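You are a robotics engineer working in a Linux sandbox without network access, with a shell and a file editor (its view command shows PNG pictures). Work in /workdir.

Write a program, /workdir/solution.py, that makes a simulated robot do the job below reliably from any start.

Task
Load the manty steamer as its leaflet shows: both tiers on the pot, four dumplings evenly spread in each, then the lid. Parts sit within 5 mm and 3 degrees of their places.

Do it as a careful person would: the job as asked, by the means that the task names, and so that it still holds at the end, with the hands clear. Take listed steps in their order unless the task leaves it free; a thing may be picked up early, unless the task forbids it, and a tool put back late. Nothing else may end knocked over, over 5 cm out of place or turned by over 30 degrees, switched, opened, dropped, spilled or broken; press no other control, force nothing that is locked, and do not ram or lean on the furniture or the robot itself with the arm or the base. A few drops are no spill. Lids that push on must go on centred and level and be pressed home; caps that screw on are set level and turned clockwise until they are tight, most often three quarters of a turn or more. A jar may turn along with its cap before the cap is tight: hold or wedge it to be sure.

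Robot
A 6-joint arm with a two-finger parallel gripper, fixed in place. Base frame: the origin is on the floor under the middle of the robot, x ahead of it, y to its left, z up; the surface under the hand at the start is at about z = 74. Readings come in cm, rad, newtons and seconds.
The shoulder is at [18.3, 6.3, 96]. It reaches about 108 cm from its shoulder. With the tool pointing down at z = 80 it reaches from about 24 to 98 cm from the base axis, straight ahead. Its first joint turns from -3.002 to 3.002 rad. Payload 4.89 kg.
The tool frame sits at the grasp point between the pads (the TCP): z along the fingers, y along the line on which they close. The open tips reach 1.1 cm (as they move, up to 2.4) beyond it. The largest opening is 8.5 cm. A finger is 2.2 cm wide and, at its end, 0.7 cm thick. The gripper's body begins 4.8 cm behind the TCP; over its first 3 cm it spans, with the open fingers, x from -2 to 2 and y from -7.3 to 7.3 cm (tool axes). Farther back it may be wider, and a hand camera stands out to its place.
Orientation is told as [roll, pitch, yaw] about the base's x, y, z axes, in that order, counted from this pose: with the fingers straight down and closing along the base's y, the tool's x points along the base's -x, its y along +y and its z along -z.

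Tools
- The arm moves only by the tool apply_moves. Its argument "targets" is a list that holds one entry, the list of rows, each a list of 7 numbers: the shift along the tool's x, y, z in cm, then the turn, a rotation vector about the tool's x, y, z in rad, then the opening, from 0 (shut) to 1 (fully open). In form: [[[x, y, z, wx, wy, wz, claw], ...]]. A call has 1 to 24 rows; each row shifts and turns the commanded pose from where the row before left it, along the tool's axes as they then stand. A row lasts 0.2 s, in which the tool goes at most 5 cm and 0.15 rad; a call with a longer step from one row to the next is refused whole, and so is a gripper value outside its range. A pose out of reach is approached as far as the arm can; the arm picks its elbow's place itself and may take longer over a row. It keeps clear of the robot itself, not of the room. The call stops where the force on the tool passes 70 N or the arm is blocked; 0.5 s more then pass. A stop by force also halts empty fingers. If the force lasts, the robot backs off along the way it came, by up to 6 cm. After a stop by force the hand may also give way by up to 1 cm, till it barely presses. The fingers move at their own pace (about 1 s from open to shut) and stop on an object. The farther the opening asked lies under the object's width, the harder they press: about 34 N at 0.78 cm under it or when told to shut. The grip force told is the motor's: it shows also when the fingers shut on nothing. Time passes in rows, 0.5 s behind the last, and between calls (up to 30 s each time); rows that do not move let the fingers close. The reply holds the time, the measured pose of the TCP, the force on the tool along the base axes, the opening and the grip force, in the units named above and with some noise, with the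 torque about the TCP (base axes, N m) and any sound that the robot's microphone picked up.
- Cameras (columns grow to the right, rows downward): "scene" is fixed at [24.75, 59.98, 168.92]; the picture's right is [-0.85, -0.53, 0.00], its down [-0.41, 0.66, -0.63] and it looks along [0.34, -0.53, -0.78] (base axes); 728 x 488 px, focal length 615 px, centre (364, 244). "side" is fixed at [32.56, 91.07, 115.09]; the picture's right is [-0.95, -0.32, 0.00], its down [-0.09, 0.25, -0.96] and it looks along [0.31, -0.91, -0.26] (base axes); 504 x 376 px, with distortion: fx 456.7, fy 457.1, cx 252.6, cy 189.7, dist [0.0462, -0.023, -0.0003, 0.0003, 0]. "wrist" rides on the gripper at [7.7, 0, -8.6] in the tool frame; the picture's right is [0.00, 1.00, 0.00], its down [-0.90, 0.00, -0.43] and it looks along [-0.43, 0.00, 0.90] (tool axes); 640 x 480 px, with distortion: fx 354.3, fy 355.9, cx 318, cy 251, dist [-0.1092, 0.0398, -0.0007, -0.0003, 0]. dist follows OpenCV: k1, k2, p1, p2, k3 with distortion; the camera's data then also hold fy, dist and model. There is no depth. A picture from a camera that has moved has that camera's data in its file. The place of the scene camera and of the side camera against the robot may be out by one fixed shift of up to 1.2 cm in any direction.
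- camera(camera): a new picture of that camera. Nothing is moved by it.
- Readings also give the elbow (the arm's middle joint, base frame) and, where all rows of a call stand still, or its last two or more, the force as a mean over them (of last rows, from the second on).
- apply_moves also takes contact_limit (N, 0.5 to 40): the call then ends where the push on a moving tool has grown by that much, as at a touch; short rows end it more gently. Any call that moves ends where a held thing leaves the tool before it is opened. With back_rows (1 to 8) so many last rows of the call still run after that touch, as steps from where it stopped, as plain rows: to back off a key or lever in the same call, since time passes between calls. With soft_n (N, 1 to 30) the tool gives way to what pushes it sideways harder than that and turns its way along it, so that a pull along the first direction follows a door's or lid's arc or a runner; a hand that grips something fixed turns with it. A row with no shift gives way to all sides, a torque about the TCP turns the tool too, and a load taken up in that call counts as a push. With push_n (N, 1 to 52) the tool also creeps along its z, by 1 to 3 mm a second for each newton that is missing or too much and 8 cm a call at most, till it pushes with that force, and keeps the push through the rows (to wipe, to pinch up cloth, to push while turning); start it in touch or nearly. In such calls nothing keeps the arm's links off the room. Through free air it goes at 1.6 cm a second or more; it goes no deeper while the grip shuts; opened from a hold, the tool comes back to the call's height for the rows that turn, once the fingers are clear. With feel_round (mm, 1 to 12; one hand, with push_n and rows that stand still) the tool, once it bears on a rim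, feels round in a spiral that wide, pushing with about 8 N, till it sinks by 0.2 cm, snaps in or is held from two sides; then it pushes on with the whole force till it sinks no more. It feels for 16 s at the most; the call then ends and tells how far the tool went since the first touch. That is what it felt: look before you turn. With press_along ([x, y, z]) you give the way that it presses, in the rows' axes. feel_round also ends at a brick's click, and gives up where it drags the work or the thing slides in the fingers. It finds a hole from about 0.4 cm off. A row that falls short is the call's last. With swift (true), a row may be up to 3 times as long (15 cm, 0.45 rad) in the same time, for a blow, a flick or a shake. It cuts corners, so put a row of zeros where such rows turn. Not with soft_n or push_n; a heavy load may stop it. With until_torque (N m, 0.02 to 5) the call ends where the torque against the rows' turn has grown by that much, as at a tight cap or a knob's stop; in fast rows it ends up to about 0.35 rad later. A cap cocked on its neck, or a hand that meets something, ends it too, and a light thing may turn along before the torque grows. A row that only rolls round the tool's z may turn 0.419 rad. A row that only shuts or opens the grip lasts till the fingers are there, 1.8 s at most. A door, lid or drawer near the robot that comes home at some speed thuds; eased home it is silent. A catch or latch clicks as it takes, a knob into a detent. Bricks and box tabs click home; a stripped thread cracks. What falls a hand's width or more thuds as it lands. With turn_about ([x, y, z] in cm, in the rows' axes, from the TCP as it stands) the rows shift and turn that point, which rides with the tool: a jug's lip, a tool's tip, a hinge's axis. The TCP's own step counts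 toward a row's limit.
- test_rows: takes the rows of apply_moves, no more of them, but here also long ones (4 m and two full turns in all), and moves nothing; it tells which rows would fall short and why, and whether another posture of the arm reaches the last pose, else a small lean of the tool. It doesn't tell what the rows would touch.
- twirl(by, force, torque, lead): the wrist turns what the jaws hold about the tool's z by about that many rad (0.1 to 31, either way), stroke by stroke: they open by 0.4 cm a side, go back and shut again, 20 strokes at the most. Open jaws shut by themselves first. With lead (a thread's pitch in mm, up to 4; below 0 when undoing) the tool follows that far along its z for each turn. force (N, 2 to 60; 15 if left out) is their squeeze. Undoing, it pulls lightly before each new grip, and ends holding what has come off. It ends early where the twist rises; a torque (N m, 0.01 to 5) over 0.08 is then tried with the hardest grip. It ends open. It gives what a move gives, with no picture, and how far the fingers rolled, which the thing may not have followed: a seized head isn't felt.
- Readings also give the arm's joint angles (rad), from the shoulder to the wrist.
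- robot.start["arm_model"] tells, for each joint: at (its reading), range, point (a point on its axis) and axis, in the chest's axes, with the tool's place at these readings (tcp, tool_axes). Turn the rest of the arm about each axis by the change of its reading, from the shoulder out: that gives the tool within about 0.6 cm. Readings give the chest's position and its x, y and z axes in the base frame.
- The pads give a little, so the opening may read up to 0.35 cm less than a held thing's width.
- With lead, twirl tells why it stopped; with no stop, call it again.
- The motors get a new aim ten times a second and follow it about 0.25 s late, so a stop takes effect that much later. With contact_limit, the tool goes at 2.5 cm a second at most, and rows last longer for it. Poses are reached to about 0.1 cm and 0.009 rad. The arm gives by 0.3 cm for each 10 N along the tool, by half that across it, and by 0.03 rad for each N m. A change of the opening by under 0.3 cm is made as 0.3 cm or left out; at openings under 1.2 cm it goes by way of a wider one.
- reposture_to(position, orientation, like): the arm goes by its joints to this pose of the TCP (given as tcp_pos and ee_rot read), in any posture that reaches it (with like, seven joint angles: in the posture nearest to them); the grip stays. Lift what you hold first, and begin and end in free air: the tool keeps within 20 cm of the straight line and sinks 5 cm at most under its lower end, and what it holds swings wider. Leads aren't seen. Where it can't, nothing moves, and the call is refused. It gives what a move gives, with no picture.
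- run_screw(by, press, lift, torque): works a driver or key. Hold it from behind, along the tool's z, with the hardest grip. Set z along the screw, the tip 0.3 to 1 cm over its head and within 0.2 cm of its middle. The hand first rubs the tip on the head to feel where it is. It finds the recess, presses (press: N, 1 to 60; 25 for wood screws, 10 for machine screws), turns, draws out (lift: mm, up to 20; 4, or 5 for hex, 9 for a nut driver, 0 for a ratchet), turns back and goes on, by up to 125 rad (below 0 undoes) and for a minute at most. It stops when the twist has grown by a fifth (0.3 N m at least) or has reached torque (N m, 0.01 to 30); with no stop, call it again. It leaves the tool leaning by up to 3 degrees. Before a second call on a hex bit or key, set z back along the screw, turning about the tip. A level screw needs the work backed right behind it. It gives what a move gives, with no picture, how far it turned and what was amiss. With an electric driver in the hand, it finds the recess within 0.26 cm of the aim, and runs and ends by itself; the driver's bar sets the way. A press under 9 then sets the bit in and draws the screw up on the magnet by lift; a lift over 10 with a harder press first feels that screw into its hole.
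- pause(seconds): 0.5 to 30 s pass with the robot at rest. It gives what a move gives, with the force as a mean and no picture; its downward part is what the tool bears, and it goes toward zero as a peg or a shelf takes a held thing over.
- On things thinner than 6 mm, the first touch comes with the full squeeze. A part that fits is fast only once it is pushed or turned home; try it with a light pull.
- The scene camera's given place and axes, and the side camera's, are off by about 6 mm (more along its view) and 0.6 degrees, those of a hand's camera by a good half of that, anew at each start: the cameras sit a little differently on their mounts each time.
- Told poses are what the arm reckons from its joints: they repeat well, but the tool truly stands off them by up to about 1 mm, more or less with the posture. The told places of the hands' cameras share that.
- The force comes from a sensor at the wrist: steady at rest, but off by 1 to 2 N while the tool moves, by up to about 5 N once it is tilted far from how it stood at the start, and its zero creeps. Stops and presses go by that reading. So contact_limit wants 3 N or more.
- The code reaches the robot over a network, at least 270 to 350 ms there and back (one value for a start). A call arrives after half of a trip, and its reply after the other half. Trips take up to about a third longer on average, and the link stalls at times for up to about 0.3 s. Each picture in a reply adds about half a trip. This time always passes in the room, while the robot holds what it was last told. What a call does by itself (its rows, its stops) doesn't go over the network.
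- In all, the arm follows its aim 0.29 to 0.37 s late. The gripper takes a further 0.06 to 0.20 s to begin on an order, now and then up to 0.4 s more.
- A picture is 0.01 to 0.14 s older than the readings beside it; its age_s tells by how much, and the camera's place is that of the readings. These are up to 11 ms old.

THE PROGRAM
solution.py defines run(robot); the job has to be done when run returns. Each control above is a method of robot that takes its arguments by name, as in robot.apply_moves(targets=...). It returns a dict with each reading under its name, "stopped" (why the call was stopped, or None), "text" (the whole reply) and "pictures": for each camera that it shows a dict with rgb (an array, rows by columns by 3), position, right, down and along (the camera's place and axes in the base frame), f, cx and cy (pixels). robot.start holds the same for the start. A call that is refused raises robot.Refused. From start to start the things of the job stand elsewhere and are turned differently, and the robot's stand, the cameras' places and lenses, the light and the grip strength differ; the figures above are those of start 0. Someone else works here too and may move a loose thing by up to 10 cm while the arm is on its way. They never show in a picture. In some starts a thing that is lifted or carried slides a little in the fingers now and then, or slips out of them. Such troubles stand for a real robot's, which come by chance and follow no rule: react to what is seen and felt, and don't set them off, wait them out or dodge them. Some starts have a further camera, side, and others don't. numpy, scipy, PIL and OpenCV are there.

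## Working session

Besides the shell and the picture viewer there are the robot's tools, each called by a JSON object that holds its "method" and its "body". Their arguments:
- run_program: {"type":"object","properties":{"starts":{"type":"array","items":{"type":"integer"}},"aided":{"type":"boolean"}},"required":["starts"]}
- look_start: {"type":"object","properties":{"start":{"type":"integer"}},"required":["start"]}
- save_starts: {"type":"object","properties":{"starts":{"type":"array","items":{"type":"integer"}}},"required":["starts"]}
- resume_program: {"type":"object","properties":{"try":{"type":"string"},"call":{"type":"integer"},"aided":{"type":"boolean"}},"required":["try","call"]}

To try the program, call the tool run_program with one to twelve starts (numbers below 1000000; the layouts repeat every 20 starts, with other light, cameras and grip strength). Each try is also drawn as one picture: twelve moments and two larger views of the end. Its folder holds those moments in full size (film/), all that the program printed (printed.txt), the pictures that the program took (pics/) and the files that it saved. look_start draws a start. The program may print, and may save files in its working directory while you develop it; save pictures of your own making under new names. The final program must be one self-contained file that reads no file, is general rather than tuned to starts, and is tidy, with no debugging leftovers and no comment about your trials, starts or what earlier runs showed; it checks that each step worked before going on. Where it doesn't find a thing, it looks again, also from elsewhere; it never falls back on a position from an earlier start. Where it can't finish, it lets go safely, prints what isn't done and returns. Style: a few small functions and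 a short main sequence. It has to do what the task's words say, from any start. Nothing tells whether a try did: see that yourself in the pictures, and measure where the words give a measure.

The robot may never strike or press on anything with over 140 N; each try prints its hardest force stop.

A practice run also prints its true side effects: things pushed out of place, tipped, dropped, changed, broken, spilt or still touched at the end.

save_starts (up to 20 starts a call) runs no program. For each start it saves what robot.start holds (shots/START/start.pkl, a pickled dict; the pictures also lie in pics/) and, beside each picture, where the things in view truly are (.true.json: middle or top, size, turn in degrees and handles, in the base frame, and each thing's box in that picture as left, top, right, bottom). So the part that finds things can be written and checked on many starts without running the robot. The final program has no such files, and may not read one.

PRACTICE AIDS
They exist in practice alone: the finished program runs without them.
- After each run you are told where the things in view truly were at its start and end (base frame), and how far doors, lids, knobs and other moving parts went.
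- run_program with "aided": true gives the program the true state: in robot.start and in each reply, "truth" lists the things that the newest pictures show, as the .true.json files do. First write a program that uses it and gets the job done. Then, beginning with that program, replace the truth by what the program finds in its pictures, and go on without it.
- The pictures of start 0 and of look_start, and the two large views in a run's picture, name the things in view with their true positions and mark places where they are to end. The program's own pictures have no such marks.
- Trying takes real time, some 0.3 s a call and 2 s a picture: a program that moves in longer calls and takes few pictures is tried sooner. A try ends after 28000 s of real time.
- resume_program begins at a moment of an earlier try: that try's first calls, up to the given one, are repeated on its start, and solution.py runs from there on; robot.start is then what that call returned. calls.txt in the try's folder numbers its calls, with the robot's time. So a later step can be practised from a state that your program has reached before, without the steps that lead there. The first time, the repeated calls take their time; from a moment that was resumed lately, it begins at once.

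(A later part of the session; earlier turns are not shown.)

{"method": "run_program", "body": {"starts": [25,27,28,29,30,31,32,33,34,35]}}

```text
start 25: the program ran to its end; ended at 1669 s after 936 calls; force stops 0; side effects: ms manty7 on the floor; picture: runs/015_start25/film.png
truly, at the start (base frame, cm): steamer pot middle [68.2, -14.5, 78.2], turned -90.0 degrees; steamer tier middle [56.7, 11.7, 76.8], turned -87.0 degrees; frozen dumpling middle [54.9, -31.4, 76.9], turned 154.0 degrees; frozen dumpling middle [59.2, -39.8, 76.9], turned 139.0 degrees; frozen dumpling middle [59.4, -47.2, 76.9], turned -174.0 degrees; frozen dumpling middle [58.0, -60.5, 76.2], turned 105.0 degrees; steamer tier middle [79.6, 13.8, 76.8], turned -90.0 degrees; frozen dumpling middle [47.8, -31.9, 76.9], turned 167.0 degrees; frozen dumpling middle [48.5, -41.2, 76.9], turned -149.0 degrees; frozen dumpling middle [50.7, -50.1, 76.9], turned -163.0 degrees; frozen dumpling middle [48.2, -60.1, 76.3], turned 21.0 degrees; steamer lid middle [78.9, -46.4, 76.9], turned -70.0 degrees
truly, at the end (base frame, cm): steamer pot middle [68.2, -14.5, 78.2], turned -90.0 degrees; steamer tier middle [68.3, -14.5, 84.3], turned -91.0 degrees; frozen dumpling middle [65.0, -11.2, 83.6], turned 134.0 degrees; frozen dumpling middle [71.5, -17.8, 83.6], turned 139.0 degrees; frozen dumpling middle [64.9, -17.9, 83.6], turned -74.0 degrees; frozen dumpling middle [71.7, -11.4, 88.2], turned -113.0 degrees; steamer tier middle [68.4, -14.6, 88.9], turned -90.0 degrees; frozen dumpling middle [71.6, -11.4, 83.6], turned -102.0 degrees; frozen dumpling middle [71.5, -18.0, 88.2], turned -139.0 degrees; frozen dumpling middle [64.9, -18.0, 88.2], turned -73.0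 degrees; frozen dumpling middle [-1.7, -52.7, 1.7], turned -69.0 degrees; steamer lid middle [78.9, -46.4, 76.9], turned -70.0 degrees; bun box leaflet middle [106.4, -31.0, 88.3], turned -90.0 degrees
truly, parts that move: pink bun box left front ear turns from 90 (shut) to 0 (open) degrees: -0 at the start, -0 to -0 on the way, -0 at the end; pink bun box right front ear turns from 90 (shut) to 0 (open) degrees: -0 at the start, -0 to -0 on the way, -0 at the end; light switch rocker turns from -7 (shut) to 7 (open) degrees: 7 at the start, 7 to 7 on the way, 7 at the end; pink bun box left inner wall turns from 90 (shut) to 0 (open) degrees: 0 at the start, 0 to 0 on the way, 0 at the end; pink bun box left wall top turns from 90 (shut) to 0 (open) degrees: 0 at the start, 0 to 0 on the way, 0 at the end
[287] Trying again: it has slipped out of the fingers.
[347] Trying again: no dumpling is to be seen.
[413] Trying again: no dumpling is to be seen.
[485] Trying again: no dumpling is to be seen.
[557] Trying again: no dumpling is to be seen.
[642] Trying again: no dumpling is to be seen.
[714] Trying again: no dumpling is to be seen.
[798] Trying again: no dumpling is to be seen.
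[858] Trying again: no dumpling is to be seen.
[934] Trying again: no dumpling is to be seen.
[936] Not done: fill the second tier, put on the lid

start 27: the program ran to its end; ended at 458 s after 254 calls; force stops 0; side effects: none; picture: runs/015_start27/film.png
truly, at the start (base frame, cm): steamer pot middle [69.0, -18.1, 78.2], turned -18.0 degrees; steamer tier middle [52.4, 8.6, 76.8], turned -89.0 degrees; frozen dumpling middle [57.7, -38.0, 76.9], turned 159.0 degrees; frozen dumpling middle [59.3, -45.2, 76.3], turned -87.0 degrees; frozen dumpling middle [53.3, -52.1, 76.9], turned -178.0 degrees; frozen dumpling middle [54.7, -62.7, 76.9], turned 80.0 degrees; steamer tier middle [73.0, 7.5, 76.8], turned -90.0 degrees; frozen dumpling middle [45.0, -34.0, 76.9], turned 19.0 degrees; frozen dumpling middle [44.2, -42.2, 76.9], turned -73.0 degrees; frozen dumpling middle [45.5, -51.9, 76.9], turned 10.0 degrees; frozen dumpling middle [46.4, -64.7, 76.3], turned -96.0 degrees; steamer lid middle [73.5, -51.7, 76.9], turned -4.0 degrees; checked towel middle [56.9, 32.2, 76.0], its own corners [[53.9, 39.1, 74.1], [66.3, 34.2, 74.1], [68.5, 24.7, 74.1], [46.6, 30.2, 74.2]], 22% lying open; steamer leaflet middle [94.5, 8.2, 88.3], turned -87.0 degrees
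truly, at the end (base frame, cm): steamer pot middle [69.0, -18.1, 78.2], turned -18.0 degrees; steamer tier middle [69.2, -18.0, 88.9], turned -18.0 degrees; frozen dumpling middle [71.4, -22.2, 88.2], turned 149.0 degrees; frozen dumpling middle [67.0, -14.0, 88.2], turned -145.0 degrees; frozen dumpling middle [67.0, -13.8, 83.6], turned 172.0 degrees; frozen dumpling middle [73.3, -15.9, 88.2], turned 156.0 degrees; steamer tier middle [69.2, -18.0, 84.3], turned -18.0 degrees; frozen dumpling middle [73.3, -15.8, 83.6], turned 100.0 degrees; frozen dumpling middle [71.3, -22.1, 83.6], turned -74.0 degrees; frozen dumpling middle [65.1, -20.1, 83.6], turned 109.0 degrees; frozen dumpling middle [65.0, -20.1, 88.2], turned -156.0 degrees; steamer lid middle [69.2, -18.0, 93.6], turned 38.0 degrees

start 28: the program ran to its end; ended at 488 s after 279 calls; force stops 0; side effects: none; picture: runs/015_start28/film.png
truly, at the start (base frame, cm): steamer pot middle [62.1, -15.0, 78.2], turned -173.0 degrees; steamer tier middle [51.6, 10.2, 76.8], turned -87.0 degrees; frozen dumpling middle [55.0, -30.8, 76.9], turned -107.0 degrees; frozen dumpling middle [57.7, -39.5, 76.9], turned 23.0 degrees; frozen dumpling middle [53.6, -46.8, 76.9], turned 179.0 degrees; frozen dumpling middle [57.0, -54.0, 76.9], turned -164.0 degrees; steamer tier middle [75.7, 6.8, 76.8], turned -179.0 degrees; frozen dumpling middle [41.4, -28.3, 76.3], turned 43.0 degrees; frozen dumpling middle [46.4, -38.8, 76.9], turned -40.0 degrees; frozen dumpling middle [45.8, -46.1, 76.9], turned 7.0 degrees; frozen dumpling middle [45.4, -56.2, 76.9], turned -160.0 degrees; steamer lid middle [75.1, -38.9, 76.9], turned -70.0 degrees; dumpling board middle [50.0, -42.8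, 74.6], turned -95.0 degrees
truly, at the end (base frame, cm): steamer pot middle [62.1, -15.0, 78.2], turned -173.0 degrees; steamer tier middle [62.1, -14.9, 88.9], turned -173.0 degrees; frozen dumpling middle [64.9, -11.3, 83.6], turned 162.0 degrees; frozen dumpling middle [66.0, -17.8, 83.6], turned 53.0 degrees; frozen dumpling middle [65.9, -17.8, 88.2], turned -139.0 degrees; frozen dumpling middle [59.4, -18.6, 83.6], turned -55.0 degrees; steamer tier middle [62.1, -15.0, 84.3], turned -173.0 degrees; frozen dumpling middle [64.9, -11.3, 88.2], turned -82.0 degrees; frozen dumpling middle [58.5, -12.2, 83.6], turned -20.0 degrees; frozen dumpling middle [58.4, -12.1, 88.2], turned 28.0 degrees; frozen dumpling middle [59.3, -18.6, 88.2], turned -40.0 degrees; steamer lid middle [62.1, -15.0, 93.6], turned -63.0 degrees
truly, parts that move: light switch rocker turns from -7 (shut) to 7 (open) degrees: 7 at the start, 7 to 7 on the way, 7 at the end; pink bun box left outer wall turns from 90 (shut) to 0 (open) degrees: 0 at the start, 0 to 0 on the way, 0 at the end; pink bun box right front ear turns from 90 (shut) to 0 (open) degrees: -0 at the start, -0 to -0 on the way, -0 at the end; pink bun box right wall top turns from 90 (shut) to 0 (open) degrees: 0 at the start, 0 to 0 on the way, 0 at the end; pink bun box right outer wall turns from 90 (shut) to 0 (open) degrees: 0 at the start, 0 to 0 on the way, 0 at the end; pink bun box left front ear turns from 90 (shut) to 0 (open) degrees: -0 at the start, -0 to -0 on the way, -0 at the end
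[120] Trying again: the dumpling is no longer where it was.

start 29: the program ran to its end; ended at 467 s after 249 calls; force stops 0; side effects: none; picture: runs/015_start29/film.png
truly, at the start (base frame, cm): steamer pot middle [50.4, -14.2, 78.2], turned -93.0 degrees; steamer tier middle [41.1, 12.6, 76.8], turned -87.0 degrees; frozen dumpling middle [42.8, -32.5, 76.9], turned 95.0 degrees; frozen dumpling middle [43.5, -39.9, 76.9], turned 142.0 degrees; frozen dumpling middle [44.2, -47.2, 76.9], turned -171.0 degrees; frozen dumpling middle [47.1, -59.6, 76.4], turned 114.0 degrees; steamer tier middle [63.7, 16.0, 76.8], turned -90.0 degrees; frozen dumpling middle [35.1, -33.2, 76.9], turned -77.0 degrees; frozen dumpling middle [35.7, -40.6, 76.9], turned -30.0 degrees; frozen dumpling middle [36.4, -48.0, 76.9], turned 17.0 degrees; frozen dumpling middle [33.6, -58.9, 76.9], turned 173.0 degrees; steamer lid middle [63.8, -41.5, 76.9], turned -104.0 degrees; dumpling board middle [40.0, -43.9, 74.6], turned -85.0 degrees; bun box leaflet middle [91.4, -31.0, 88.3], turned -90.0 degrees
truly, at the end (base frame, cm): steamer pot middle [50.4, -14.2, 78.2], turned -93.0 degrees; steamer tier middle [50.4, -14.2, 84.3], turned -93.0 degrees; frozen dumpling middle [47.3, -10.7, 83.6], turned 85.0 degrees; frozen dumpling middle [47.0, -17.3, 83.6], turned -133.0 degrees; frozen dumpling middle [47.5, -10.6, 88.2], turned 178.0 degrees; frozen dumpling middle [53.6, -17.5, 88.2], turned 146.0 degrees; steamer tier middle [50.6, -14.1, 88.9], turned -93.0 degrees; frozen dumpling middle [53.8, -11.1, 83.6], turned -156.0 degrees; frozen dumpling middle [53.6, -17.6, 83.6], turned -7.0 degrees; frozen dumpling middle [54.0, -10.9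, 88.2], turned 127.0 degrees; frozen dumpling middle [47.1, -17.0, 88.2], turned -66.0 degrees; steamer lid middle [50.5, -14.1, 93.6], turned -77.0 degrees
truly, parts that move: pink bun box right front ear turns from 90 (shut) to 0 (open) degrees: -0 at the start, -0 to -0 on the way, -0 at the end; pink bun box right outer wall turns from 90 (shut) to 0 (open) degrees: 0 at the start, 0 to 0 on the way, 0 at the end; light switch rocker turns from -7 (shut) to 7 (open) degrees: 7 at the start, 7 to 7 on the way, 7 at the end; pink bun box left inner wall turns from 90 (shut) to 0 (open) degrees: 0 at the start, 0 to 0 on the way, 0 at the end; pink bun box left outer wall turns from 90 (shut) to 0 (open) degrees: 0 at the start, 0 to 0 on the way, 0 at the end

start 30: the program ran to its end; ended at 501 s after 285 calls; force stops 0; side effects: none; picture: runs/015_start30/film.png
truly, at the start (base frame, cm): steamer pot middle [70.9, -7.2, 78.2], turned 178.0 degrees; steamer tier middle [56.4, 18.6, 76.8], turned -94.0 degrees; frozen dumpling middle [57.5, -26.9, 76.9], turned 92.0 degrees; frozen dumpling middle [57.7, -34.3, 76.9], turned 139.0 degrees; frozen dumpling middle [57.9, -41.7, 76.9], turned -174.0 degrees; frozen dumpling middle [63.8, -54.2, 75.7], turned 143.0 degrees; steamer tier middle [81.2, 16.1, 76.8], turned -171.0 degrees; frozen dumpling middle [49.4, -21.8, 76.3], turned 116.0 degrees; frozen dumpling middle [49.9, -34.5, 76.9], turned -33.0 degrees; frozen dumpling middle [50.1, -41.9, 76.9], turned 14.0 degrees; frozen dumpling middle [56.2, -48.6, 76.9], turned -70.0 degrees; steamer lid middle [81.1, -32.5, 76.9], turned -116.0 degrees; dumpling board middle [53.9, -38.1, 74.6], turned -88.0 degrees
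truly, at the end (base frame, cm): steamer pot middle [70.9, -7.2, 78.2], turned 178.0 degrees; steamer tier middle [70.9, -7.1, 88.9], turned 177.0 degrees; frozen dumpling middle [74.5, -3.9, 83.6], turned -179.0 degrees; frozen dumpling middle [74.1, -10.7, 83.6], turned -141.0 degrees; frozen dumpling middle [67.5, -10.2, 83.6], turned -5.0 degrees; frozen dumpling middle [67.9, -3.8, 88.2], turned 152.0 degrees; steamer tier middle [70.9, -7.1, 84.3], turned 177.0 degrees; frozen dumpling middle [67.6, -10.2, 88.2], turned -126.0 degrees; frozen dumpling middle [67.8, -3.7, 83.6], turned -34.0 degrees; frozen dumpling middle [74.4, -3.9, 88.2], turned 114.0 degrees; frozen dumpling middle [74.1, -10.6, 88.2], turned -63.0 degrees; steamer lid middle [70.9, -7.0, 93.6], turned -119.0 degrees
truly, parts that move: light switch rocker turns from -7 (shut) to 7 (open) degrees: 7 at the start, 7 to 7 on the way, 7 at the end; pink bun box left outer wall turns from 90 (shut) to 0 (open) degrees: 0 at the start, 0 to 0 on the way, 0 at the end; pink bun box right front ear turns from 90 (shut) to 0 (open) degrees: -0 at the start, -0 to -0 on the way, -0 at the end; pink bun box right outer wall turns from 90 (shut) to 0 (open) degrees: 0 at the start, 0 to 0 on the way, 0 at the end; pink bun box front wall turns from 90 (shut) to 0 (open) degrees: 0 at the start, 0 to 0 on the way, 0 at the end

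start 31: the program ran to its end; ended at 499 s after 258 calls; force stops 0; side effects: none; picture: runs/015_start31/film.png
truly, at the start (base frame, cm): steamer pot middle [64.2, -8.1, 78.2], turned -92.0 degrees; steamer tier middle [51.1, 18.1, 76.8], turned -93.0 degrees; frozen dumpling middle [54.9, -27.2, 76.9], turned 22.0 degrees; frozen dumpling middle [53.0, -35.4, 76.9], turned 136.0 degrees; frozen dumpling middle [52.8, -42.8, 76.9], turned -177.0 degrees; frozen dumpling middle [51.8, -55.5, 76.3], turned 8.0 degrees; steamer tier middle [74.2, 19.7, 76.8], turned -90.0 degrees; frozen dumpling middle [48.0, -28.0, 76.9], turned 174.0 degrees; frozen dumpling middle [42.6, -35.8, 76.9], turned 74.0 degrees; frozen dumpling middle [45.0, -42.6, 76.9], turned 11.0 degrees; frozen dumpling middle [43.1, -55.1, 76.4], turned 26.0 degrees; steamer lid middle [74.2, -37.0, 76.9], turned 45.0 degrees
truly, at the end (base frame, cm): steamer pot middle [64.2, -8.1, 78.2], turned -92.0 degrees; steamer tier middle [64.3, -8.2, 84.3], turned -92.0 degrees; frozen dumpling middle [61.0, -4.9, 83.6], turned -58.0 degrees; frozen dumpling middle [60.9, -11.5, 83.6], turned -134.0 degrees; frozen dumpling middle [67.5, -11.6, 83.6], turned 174.0 degrees; frozen dumpling middle [60.9, -11.5, 88.2], turned -39.0 degrees; steamer tier middle [64.5, -8.2, 88.9], turned -92.0 degrees; frozen dumpling middle [67.6, -5.1, 83.6], turned -96.0 degrees; frozen dumpling middle [61.1, -4.8, 88.2], turned 85.0 degrees; frozen dumpling middle [67.8, -5.2, 88.2], turned 111.0 degrees; frozen dumpling middle [67.5, -11.5, 88.2], turned 57.0 degrees; steamer lid middle [64.5, -8.2, 93.6], turned 44.0 degrees
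truly, parts that move: light switch rocker turns from -7 (shut) to 7 (open) degrees: 7 at the start, 7 to 7 on the way, 7 at the end; pink bun box left inner wall turns from 90 (shut) to 0 (open) degrees: 0 at the start, 0 to 0 on the way, 0 at the end; pink bun box left outer wall turns from 90 (shut) to 0 (open) degrees: 0 at the start, 0 to 0 on the way, 0 at the end

start 32: the program ran to its end; ended at 514 s after 282 calls; force stops 0; side effects: none; picture: runs/015_start32/film.png
truly, at the start (base frame, cm): steamer pot middle [53.0, -23.7, 78.2], turned -93.0 degrees; steamer tier middle [42.6, 3.8, 76.8], turned -92.0 degrees; frozen dumpling middle [44.6, -42.4, 76.9], turned 90.0 degrees; frozen dumpling middle [46.6, -48.5, 76.9], turned -173.0 degrees; frozen dumpling middle [44.6, -57.2, 76.9], turned -176.0 degrees; frozen dumpling middle [50.3, -64.4, 76.3], turned 138.0 degrees; steamer tier middle [65.8, 3.7, 76.8], turned -81.0 degrees; frozen dumpling middle [34.7, -37.1, 76.3], turned -162.0 degrees; frozen dumpling middle [34.5, -46.1, 76.9], turned 147.0 degrees; frozen dumpling middle [36.8, -57.2, 76.9], turned 12.0 degrees; frozen dumpling middle [36.8, -64.6, 76.9], turned 59.0 degrees; steamer lid middle [61.8, -48.5, 76.9], turned 100.0 degrees
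truly, at the end (base frame, cm): steamer pot middle [53.0, -23.7, 78.2], turned -93.0 degrees; steamer tier middle [52.9, -23.6, 84.3], turned -93.0 degrees; frozen dumpling middle [49.7, -20.2, 83.6], turned 100.0 degrees; frozen dumpling middle [56.3, -20.5, 83.6], turned 107.0 degrees; frozen dumpling middle [56.1, -27.1, 83.6], turned 174.0 degrees; frozen dumpling middle [56.2, -27.2, 88.2], turned 86.0 degrees; steamer tier middle [53.1, -23.7, 88.9], turned -93.0 degrees; frozen dumpling middle [49.7, -26.8, 88.2], turned -46.0 degrees; frozen dumpling middle [49.5, -26.7, 83.6], turned -103.0 degrees; frozen dumpling middle [49.9, -20.3, 88.2], turned 32.0 degrees; frozen dumpling middle [56.5, -20.4, 88.2], turned 179.0 degrees; steamer lid middle [53.0, -23.8, 93.6], turned 128.0 degrees

start 33: the program ran to its end; ended at 482 s after 253 calls; force stops 0; side effects: none; picture: runs/015_start33/film.png
truly, at the start (base frame, cm): steamer pot middle [64.7, -13.3, 78.2], turned 2.0 degrees; steamer tier middle [46.4, 13.7, 76.8], turned -93.0 degrees; frozen dumpling middle [49.6, -32.4, 76.9], turned 90.0 degrees; frozen dumpling middle [49.6, -39.8, 76.9], turned 137.0 degrees; frozen dumpling middle [49.6, -47.2, 76.9], turned -176.0 degrees; frozen dumpling middle [50.5, -58.0, 76.9], turned 34.0 degrees; steamer tier middle [67.9, 12.7, 76.8], turned -88.0 degrees; frozen dumpling middle [36.4, -32.2, 76.3], turned 129.0 degrees; frozen dumpling middle [41.8, -39.8, 76.9], turned -35.0 degrees; frozen dumpling middle [39.6, -47.9, 76.9], turned 160.0 degrees; frozen dumpling middle [39.6, -56.9, 76.9], turned -155.0 degrees; steamer lid middle [66.5, -39.0, 76.9], turned -178.0 degrees; steamer leaflet middle [89.0, 14.5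, 88.3], turned -84.0 degrees; checked towel middle [51.9, 37.2, 76.0], its own corners [[48.9, 44.1, 74.1], [61.3, 39.2, 74.1], [63.5, 29.7, 74.1], [41.6, 35.2, 74.2]], 22% lying open
truly, at the end (base frame, cm): steamer pot middle [64.7, -13.3, 78.2], turned 2.0 degrees; steamer tier middle [64.7, -13.4, 88.9], turned -177.0 degrees; frozen dumpling middle [67.8, -9.7, 83.6], turned -170.0 degrees; frozen dumpling middle [68.1, -16.4, 83.6], turned 148.0 degrees; frozen dumpling middle [61.5, -16.7, 83.6], turned -66.0 degrees; frozen dumpling middle [68.1, -16.5, 88.2], turned 64.0 degrees; steamer tier middle [64.7, -13.2, 84.3], turned 3.0 degrees; frozen dumpling middle [61.3, -10.4, 88.2], turned 95.0 degrees; frozen dumpling middle [61.2, -10.2, 83.6], turned -16.0 degrees; frozen dumpling middle [67.7, -9.8, 88.2], turned -84.0 degrees; frozen dumpling middle [61.5, -16.8, 88.2], turned -35.0 degrees; steamer lid middle [64.6, -13.4, 93.6], turned -145.0 degrees
truly, parts that move: pink bun box right front ear turns from 90 (shut) to 0 (open) degrees: -0 at the start, -0 to -0 on the way, -0 at the end

start 34: the program ran to its end; ended at 544 s after 299 calls; force stops 0; side effects: none; picture: runs/015_start34/film.png
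truly, at the start (base frame, cm): steamer pot middle [50.7, -14.0, 78.2], turned -91.0 degrees; steamer tier middle [35.2, 14.0, 76.8], turned -88.0 degrees; frozen dumpling middle [40.6, -30.6, 76.9], turned -172.0 degrees; frozen dumpling middle [39.6, -39.8, 76.9], turned 137.0 degrees; frozen dumpling middle [39.6, -47.2, 76.9], turned -176.0 degrees; frozen dumpling middle [41.0, -60.2, 76.3], turned 43.0 degrees; steamer tier middle [58.2, 14.2, 76.8], turned -94.0 degrees; frozen dumpling middle [28.4, -26.9, 76.2], turned 24.0 degrees; frozen dumpling middle [31.8, -39.8, 76.9], turned -35.0 degrees; frozen dumpling middle [28.3, -47.1, 76.9], turned 71.0 degrees; frozen dumpling middle [30.6, -57.9, 76.9], turned 149.0 degrees; steamer lid middle [60.1, -43.7, 76.9], turned -50.0 degrees; steamer leaflet middle [80.2, 13.4, 88.3], turned -95.0 degrees; checked towel middle [41.9, 37.2, 76.0], its own corners [[38.9, 44.1, 74.1], [51.3, 39.1, 74.1], [53.5, 29.7, 74.1], [31.6, 35.2, 74.2]], 22% lying open
truly, at the end (base frame, cm): steamer pot middle [50.7, -14.0, 78.2], turned -91.0 degrees; steamer tier middle [50.7, -14.1, 88.9], turned -91.0 degrees; frozen dumpling middle [47.3, -10.8, 83.6], turned -172.0 degrees; frozen dumpling middle [53.9, -17.4, 83.6], turned 148.0 degrees; frozen dumpling middle [47.3, -17.3, 83.6], turned 115.0 degrees; frozen dumpling middle [47.3, -17.3, 88.2], turned -5.0 degrees; steamer tier middle [50.6, -14.1, 84.3], turned -91.0 degrees; frozen dumpling middle [54.0, -17.5, 88.2], turned 73.0 degrees; frozen dumpling middle [54.0, -10.9, 83.6], turned 75.0 degrees; frozen dumpling middle [47.4, -10.8, 88.2], turned 101.0 degrees; frozen dumpling middle [54.0, -10.9, 88.2], turned -92.0 degrees; steamer lid middle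 [50.8, -14.1, 93.6], turned -21.0 degrees
truly, parts that move: pink bun box right front ear turns from 90 (shut) to 0 (open) degrees: -0 at the start, -0 to -0 on the way, -0 at the end; pink bun box front wall turns from 90 (shut) to 0 (open) degrees: 0 at the start, 0 to 0 on the way, 0 at the end
[234] Trying again: what looked like a dumpling is none.

start 35: the program ran to its end; ended at 493 s after 258 calls; force stops 0; side effects: none; picture: runs/015_start35/film.png
truly, at the start (base frame, cm): steamer pot middle [52.9, -24.3, 78.2], turned -91.0 degrees; steamer tier middle [41.9, 3.0, 76.8], turned -81.0 degrees; frozen dumpling middle [46.3, -41.5, 76.9], turned 139.0 degrees; frozen dumpling middle [44.6, -49.8, 76.9], turned 137.0 degrees; frozen dumpling middle [44.6, -57.2, 76.9], turned -176.0 degrees; frozen dumpling middle [48.0, -64.4, 76.9], turned -36.0 degrees; steamer tier middle [69.1, 3.7, 76.8], turned -85.0 degrees; frozen dumpling middle [37.3, -38.6, 76.9], turned -39.0 degrees; frozen dumpling middle [36.8, -49.8, 76.9], turned -35.0 degrees; frozen dumpling middle [36.8, -57.2, 76.9], turned 12.0 degrees; frozen dumpling middle [32.9, -69.7, 76.3], turned 143.0 degrees; steamer lid middle [65.3, -50.2, 76.9], turned 17.0 degrees; checked towel middle [46.9, 27.2, 76.0], its own corners [[43.9, 34.1, 74.1], [56.3, 29.2, 74.1], [58.5, 19.7, 74.1], [36.6, 25.2, 74.2]], 22% lying open
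truly, at the end (base frame, cm): steamer pot middle [52.9, -24.3, 78.2], turned -91.0 degrees; steamer tier middle [52.9, -24.4, 84.3], turned -91.0 degrees; frozen dumpling middle [49.7, -20.9, 83.6], turned 57.0 degrees; frozen dumpling middle [56.3, -21.2, 83.6], turned 47.0 degrees; frozen dumpling middle [56.2, -27.6, 83.6], turned 175.0 degrees; frozen dumpling middle [56.3, -21.1, 88.2], turned -106.0 degrees; steamer tier middle [52.9, -24.2, 88.9], turned -91.0 degrees; frozen dumpling middle [56.3, -27.6, 88.2], turned -29.0 degrees; frozen dumpling middle [49.6, -27.5, 83.6], turned 75.0 degrees; frozen dumpling middle [49.8, -20.9, 88.2], turned 32.0 degrees; frozen dumpling middle [49.6, -27.3, 88.2], turned -65.0 degrees; steamer lid middle [53.0, -24.2, 93.6], turned 46.0 degrees
truly, parts that move: pink bun box right front ear turns from 90 (shut) to 0 (open) degrees: -0 at the start, -0 to -0 on the way, -0 at the end; light switch rocker turns from -7 (shut) to 7 (open) degrees: 7 at the start, 7 to 7 on the way, 7 at the end
```

```bash
cd /workdir; grep -n -B16 -A3 "slipped" runs/015_start25/log.txt | cut -c1-230; echo; grep -B12 -A2 "is none" runs/015_start34/log.txt | cut -c1-200; echo; for d in runs/013_* runs/015_*; do grep -B3 "slipped" $d/log.txt | cut -c1-150; done
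```

```text
293-273 fill>locate>look_at>look_from>travel>move n=14 t=513.4 p=[70.03, -15.13, 110.05] r=[  0.2  -0.1 -12.3] gap=6.05 F=[-0.4, -0.3, -0.5] M=[0.04, -0.06, -0.02]
294-274 fill>locate>look_at>look_from>look
295-275 fill>locate>look_at>look_from>travel>move n=12 t=517.6 p=[52.33, -44.7, 96.05] r=[  0.1  -0.3 -40.5] gap=6.05 F=[-0.1, 0.0, 0.2] M=[-0.02, 0.0, -0.01]
296-276 fill>locate>look_at>look_from>look
297-277 fill>pick_dumpling>choose>reaches
298-278 fill>pick_dumpling>pick>travel>move n=8 t=521.6 p=[48.37, -41.4, 84.22] r=[ -0.3   0.5 -59.8] gap=6.05 F=[-0.5, -0.1, 0.2] M=[0.01, -0.05, -0.01]
299-279 fill>pick_dumpling>pick>look
300-   # refit [-0.01 -0.   -0.11] [0.93 0.89] 0.00
301-280 fill>pick_dumpling>pick>take>feel n=4 t=525.8 p=[48.37, -41.49, 77.56] r=[ -0.1   0.1 -59.8] gap=6.05 F=[-0.5, -0.6, -0.1] M=[0.09, -0.06, 0.0]
302-281 fill>pick_dumpling>pick>take>grip n=1 t=528.2 p=[48.37, -41.48, 77.59] r=[ -0.2   0.  -59.8] gap=4.43 F=[-0.5, -0.6, 0.0] M=[0.07, -0.04, -0.01]
303-282 fill>put_in_tier>dumpling_hand>choose>reaches
304-283 fill>put_in_tier>move n=8 t=531.1 p=[54.6, -33.24, 84.46] r=[ -0.1   0.1 -59.8] gap=4.43 F=[-0.3, -0.9, -1.4] M=[0.12, -0.04, -0.01]
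305-284 fill>put_in_tier>look_at>look_from>travel>move n=14 t=534.9 p=[72.67, -18.48, 97.77] r=[ -0.1  -0.4 -40.4] gap=4.43 F=[-0.2, -0.2, -0.6] M=[0.03, -0.03, -0.02]
306-285 fill>put_in_tier>look_at>look_from>look
307-286 fill>put_aside>dumpling_hand>choose>reaches
308-287 fill>put_aside>travel>move n=19 t=540.2 p=[48.58, -41.38, 86.47] r=[ -0.3   0.2 -59.7] gap=0.0 F=[0.3, -0.2, -0.2] M=[0.03, 0.04, -0.01] STOP: stopped in row 17: the held thing left the tool; the commanded pose is now the 
309:   # Trying again: it has slipped out of the fingers.
310-288 withdraw>move n=5 t=542.2 p=[48.57, -41.36, 104.0] r=[ -0.2   0.1 -59.7] gap=0.0 F=[0.0, -0.2, -0.4] M=[0.02, 0.02, -0.02]
311-289 fill>locate>look_at>look_from>travel>move n=11 t=545.4 p=[70.15, -15.14, 109.92] r=[  0.    0.  -12.4] gap=0.0 F=[0.3, -0.2, -0.2] M=[0.02, 0.05, -0.01]
312-290 fill>locate>look_at>look_from>look

224 fill>pick_dumpling>size_up>look_at>look_from>travel>move n=19 t=422.4 p=[43.66, -78.05, 95.92] r=[ -0.1  -0.1 -79.4] gap=6.0 F=[0.3, 0.1, -0.3] M=[-0.04, 0.0, 0.0]
225 fill>pick_dumpling>size_up>look_at>look_from>look
226 fill>pick_dumpling>size_up>look_at>look_from>drawn_in>reaches would fall short: row 1, 2, 3, 4 (row 1: joint 3 at its end (1 is at the shoulder); short by 1.1 cm and 0.14 rad; no clear posture rea
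227 fill>pick_dumpling>size_up>look_at>look_from>drawn_in>reaches would fall short: row 2, 3, 4 (row 2: joint 3 at its end (1 is at the shoulder); short by 3.0 cm and 0.541 rad; no clear posture reach
228 fill>pick_dumpling>size_up>look_at>look_from>drawn_in>reaches would fall short: row 2, 3, 4 (row 2: joint 3 at its end (1 is at the shoulder); short by 1.2 cm and 0.279 rad; no clear posture reach
229 fill>pick_dumpling>size_up>look_at>look_from>drawn_in>reaches would fall short: row 3, 4 (row 3: joint 3 at its end (1 is at the shoulder); short by 0.5 cm and 0.14 rad; no clear posture reaches t
230 fill>pick_dumpling>size_up>look_at>look_from>drawn_in>reaches
231 fill>pick_dumpling>size_up>look_at>look_from>travel>drawn_in>reaches
232 fill>pick_dumpling>size_up>look_at>look_from>travel>drawn_in>reaches
233 fill>pick_dumpling>size_up>look_at>look_from>travel>move n=19 t=430.8 p=[45.74, -77.94, 95.94] r=[  0.   -0.1 160.5] gap=6.0 F=[-0.1, 0.1, -0.2] M=[-0.01, -0.03, 0.01]
234 fill>pick_dumpling>size_up>look_at>look_from>look
   # size_up [ 10.43  -0.07   0.17   0.98  46.82 -88.48  76.28   0.52   0.54   0.56   0.48]
   # Trying again: what looked like a dumpling is none.
235 withdraw>move n=3 t=433.8 p=[45.67, -77.78, 101.26] r=[  0.2   0.1 160.5] gap=6.0 F=[0.0, 0.2, -0.3] M=[-0.06, -0.04, 0.01] TEXT: t: 433.8 tcp_pos: [45.67, -77.78, 101.26] ee_rot: [0.004, 0.002, 2
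236 fill>locate>look_at>look_from>travel>drawn_in>reaches

51 fill>pick_dumpling>pick>take>grip n=1 t=103.3 p=[54.67, -32.35, 77.61] r=[ -0.1   0.1 -50. ] gap=4.52 F=[-0.3, -0.1, 0.0] M=[0.01, -0.06, 0.02]
52 fill>put_in_tier>dumpling_hand>choose>reaches
53 fill>put_in_tier>look_at>travel>move n=16 t=106.4 p=[61.52, -27.87, 93.19] r=[ -0.1   0.  -46.6] gap=0.55 F=[-0.3, -0.7, 0.3] M=[0.07, -0.06, 0.01]
   # Trying again: it has slipped out of the fingers.
329 fill>put_in_tier>dumpling_hand>choose>reaches
330 fill>put_in_tier>move n=9 t=585.2 p=[59.78, -38.82, 84.5] r=[  0.   0. -60.] gap=4.5 F=[-0.2, 0.2, -0.9] M=[-0.01, -0.02, 0.0]
331 fill>put_in_tier>look_at>travel>move n=19 t=587.1 p=[59.92, -38.53, 97.56] r=[  0.   -0.1 -59. ] gap=0.71 F=[-0.3, 0.3, -0.6] M=[-0.01, -0.03, 0.0
   # Trying again: it has slipped out of the fingers.
285 fill>put_in_tier>look_at>look_from>look
286 fill>put_aside>dumpling_hand>choose>reaches
287 fill>put_aside>travel>move n=19 t=540.2 p=[48.58, -41.38, 86.47] r=[ -0.3   0.2 -59.7] gap=0.0 F=[0.3, -0.2, -0.2] M=[0.03, 0.04, -0.01] STOP: sto
   # Trying again: it has slipped out of the fingers.
```

```bash
cd /workdir && for d in runs/015_*; do echo $d $(grep -E "# (in hand|rim|cover)" $d/log.txt | sed 's/   # //' | sed 's/\[ */[/g; s/  */ /g; s/\] \[[^]]*\]$/]&/' | cut -c1-60 | tr '\n' '|'); done | cut -c1-620; grep -h "# refit" runs/015_*/log.txt | sed 's/[][]/ /g' | awk '{n++; if($6<m1||n==1)m1=$6; if($7<m2||n==1)m2=$7; z=$5<0?-$5:$5; if(z>0.3||$6<0.75||$7<0.75)print} END{print n,m1,m2}'; grep -h "# fill" runs/015_*/log.txt | grep -E "0\.[3-9][0-9]/|[1-9]\.[0-9]+/|/[1-9][0-9]"; grep -h "# size_up" runs/015_*/log.txt; grep -c put_aside runs/015_*/log.txt
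```

```text
runs/015_start25 in hand [0.14 -0.17 0.03]] [0.26 -0.15 0.32]|rim 0.49 [0.02 -0.04]|cover [0.2 0.01 0.03 0.02 0.22]] [0. 0. 0.]|in hand [0.15 -0.21 0.12]] [-0.06 0.41 0.35]|rim 0.51 [0.02 0.01]|cover [0.16 0.13 0.08 0.04 0.14]] [0.01 0.03 0. ]|
runs/015_start27 in hand [-0.05 -0.06 0. ]] [-0.31 -0.65 0.81]|rim 0.48 [-0.03 -0.03]|cover [0.21 0.17 0.08 0.02 -0.23]] [0. 0. 0.]|in hand [-0.04 -0.11 0.02]] [-0.24 0.27 1.12]|rim 0.46 [-0. 0.]|cover [0.46 -0.04 -0.02 -0.02 0.38]] [0.17 0.08 -0. ]|in hand [0.05 0.02 -0.01]] [0.19 -0.14 -0. ]|rim 0.50 [0.05 0.01]|cover [0.13 -0.04 -0.01 0.09 17.34]] [0.14 0.05 0. ]|
runs/015_start28 in hand [0.05 0.07 0.08]] [-0.31 -0.2 0.46]|rim 0.52 [0. 0.05]|cover [0.14 0. -0.02 0.01 -0.18]] [0. 0. 0.]|in hand [-0.11 0.03 0.07]] [0.33 0.3 1.07]|rim 0.50 [-0.01 0.03]|cover [0.18 -0.1 0.07 0.01 -0.09]] [0. -0.02 -0. ]|in hand [0.16 0.15 -0.02]] [0.14 -0.21 0. ]|rim 0.46 [-0. 0.]|cover [0.65 -0.03 -0.11 0.18 -7.2 ]] [-0.1 0.05 -0. ]|
runs/015_start29 in hand [-0.11 0.06 -0.02]] [-0.02 0.52 0.09]|rim 0.44 [-0. -0.02]|cover [0.29 0.05 -0.06 -0.01 0.15]] [0. 0. 0.]|in hand [-0.01 0.1 0.1 ]] [-0.05 -1. 0.59]|rim 0.54 [0.03 -0.02]|cover [0.32 0.11 0.15 -0.02 -0.12]] [0.05 -0.06 0. ]|in hand [0.1 0.03 -0.03]] [0.17 -0.58 0. ]|rim 0.49 [0.03 -0.05]|cover [2.15 0. -0.05 0.23 -87.07]] [0.16 0.08 0. ]|
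runs/015_start30 in hand [0.01 -0.06 0.16]] [0.06 0.63 -0.01]|rim 0.53 [0.02 -0.03]|cover [0.19 0.01 0.07 0.02 -0.29]] [0. 0. 0.]|in hand [0.03 0.06 -0.6 ]] [0.02 -0. -1.41]|rim 0.48 [-0.01 -0.07]|cover [0.19 0. 0.05 -0.02 -0.07]] [0.01 0.07 -0.01]|in hand [0.04 0. -0.01]] [-0.08 -0.06 -0. ]|rim 0.48 [0.1 0.01]|cover [0.26 0.03 -0. 0.07 2.9 ]] [0.01 0.11 -0.01]|
runs/015_start31 in hand [-0.02 -0.01 0.07]] [-0.23 0.72 -0.52]|rim 0.48 [0. 0.]|cover [0.5 0.07 -0.08 -0.03 0.1 ]] [0. 0. 0.]|in hand [0.09 -0.31 0.07]] [-0.24 0.5 1.26]|rim 0.54 [-0.03 0.02]|cover [0.47 0.19 0.01 0. -0.22]] [0.07 -0.08 0. ]|in hand [-0.1 -0.11 -0.03]] [0.22 -0.3 0. ]|rim 0.46 [0.04 0.04]|cover [2.11 0.04 0.05 0.21 -88.41]] [0.26 -0.08 -0. ]|
runs/015_start32 in hand [0.04 -0.12 -0. ]] [0. -0.44 0.47]|rim 0.51 [0.02 -0.04]|cover [0.26 -0.02 0.05 -0.02 0.06]] [0. 0. 0.]|in hand [-0.05 -0.24 0.09]] [0.22 0.59 1.94]|rim 0.46 [0. 0.05]|cover [0.28 0.15 -0.02 -0.03 0.1 ]] [-0.02 0.05 0. ]|in hand [0.04 -0.03 -0.04]] [-0.02 0.09 0. ]|rim 0.42 [0.07 -0.02]|cover [1.4 -0.06 -0.04 0.13 -87.7 ]] [0.13 0.04 0. ]|
runs/015_start33 in hand [-0.08 -0.22 0.01]] [-0.44 -0.14 1.13]|rim 0.55 [0. -0.01]|cover [0.28 0.05 0.12 -0.04 -0.21]] [0. 0. 0.]|in hand [-0.01 0.16 -0.04]] [0.24 0.07 -0.91]|rim 0.50 [0.02 0.03]|cover [0.37 -0.01 -0.21 -0.01 0.39]] [0.05 0.12 -0. ]|in hand [0.09 0.05 -0.04]] [0.34 -0.3 -0. ]|rim 0.45 [0.02 -0.01]|cover [0.55 -0.09 -0.01 0.13 -3.21]] [0.05 -0.09 0. ]|
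runs/015_start34 in hand [-0.14 -0. 0.07]] [0.09 0.73 -1.18]|rim 0.54 [0.04 0.02]|cover [0.28 -0.07 -0.08 -0.01 0.37]] [0. 0. 0.]|rim 0.50 [0.01 0.03]|in hand [0.09 -0.01 0. ]] [-0.33 0.3 0.79]|rim 0.47 [0.01 0.02]|cover [0.18 0.05 -0.02 -0.02 -0.06]] [-0.07 -0.08 0.01]|in hand [-0.09 0.04 -0.05]] [0.14 0.05 0. ]|rim 0.44 [-0.04 0.05]|cover [0.91 0.12 -0.02 0.14 -89.33]] [-0.03 -0.1 0.01]|
runs/015_start35 in hand [-0.1 0.11 -0.02]] [0.01 0.48 0.1 ]|rim 0.49 [-0.06 -0.02]|cover [0.35 0.04 -0.07 -0.02 0.18]] [0. 0. 0.]|in hand [0.14 -0.04 0.07]] [0.27 0.61 0.31]|rim 0.52 [0.01 -0.01]|cover [0.25 -0.01 0.13 -0.03 -0.21]] [0.04 -0.07 0. ]|in hand [0.07 -0.05 -0.04]] [0.49 -0.12 -0. ]|rim 0.48 [-0.02 -0.05]|cover [1.68 0.04 -0. 0.17 -88.51]] [0.03 0.06 -0. ]|
   # refit   0.04 -0.1  -0.4    0.76 0.85  31.13
   # refit  -0.01 -0.    0.04   0.98 0.    0.00
   # refit   0.01 -0.02 -0.57   0.83 0.93  29.65
   # refit   0.03 -0.01 -0.34   0.91 0.9   0.00
   # refit   0.    0.01 -0.35   0.89 0.93  0.00
   # refit   0.02 -0.01 -0.31   0.91 0.89  0.00
   # refit  -0.02 -0.03 -0.36   0.9  0.89  0.00
   # refit   0.04 -0.04 -0.41   0.89 0.92  33.08
   # refit   0.01 -0.   -0.31   0.9  0.87  0.00
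   # refit   0.02 -0.01 -0.31   0.91 0.83  0.00
   # refit   0.02 -0.02 -0.67   0.81 0.88  39.29
   # refit   0.04 -0.02 -0.55   0.81 0.92  27.52
   # refit   0.02 -0.08 -0.39   0.86 0.81  35.99
85 0.76 0.
   # fill 0.01/2 0.10/0 0.30/1 0.22/2
   # fill 0.10/1 0.01/3 0.31/0 0.22/2
   # size_up [ 34.24   0.04  -0.56   0.83  47.14 -59.54  76.24   0.91   0.82   0.79   0.78]
   # size_up [ 10.43  -0.07   0.17   0.98  46.82 -88.48  76.28   0.52   0.54   0.56   0.48]
runs/015_start25/log.txt:20
runs/015_start27/log.txt:0
runs/015_start28/log.txt:0
runs/015_start29/log.txt:0
runs/015_start30/log.txt:0
runs/015_start31/log.txt:0
runs/015_start32/log.txt:0
runs/015_start33/log.txt:0
runs/015_start34/log.txt:0
runs/015_start35/log.txt:0
```

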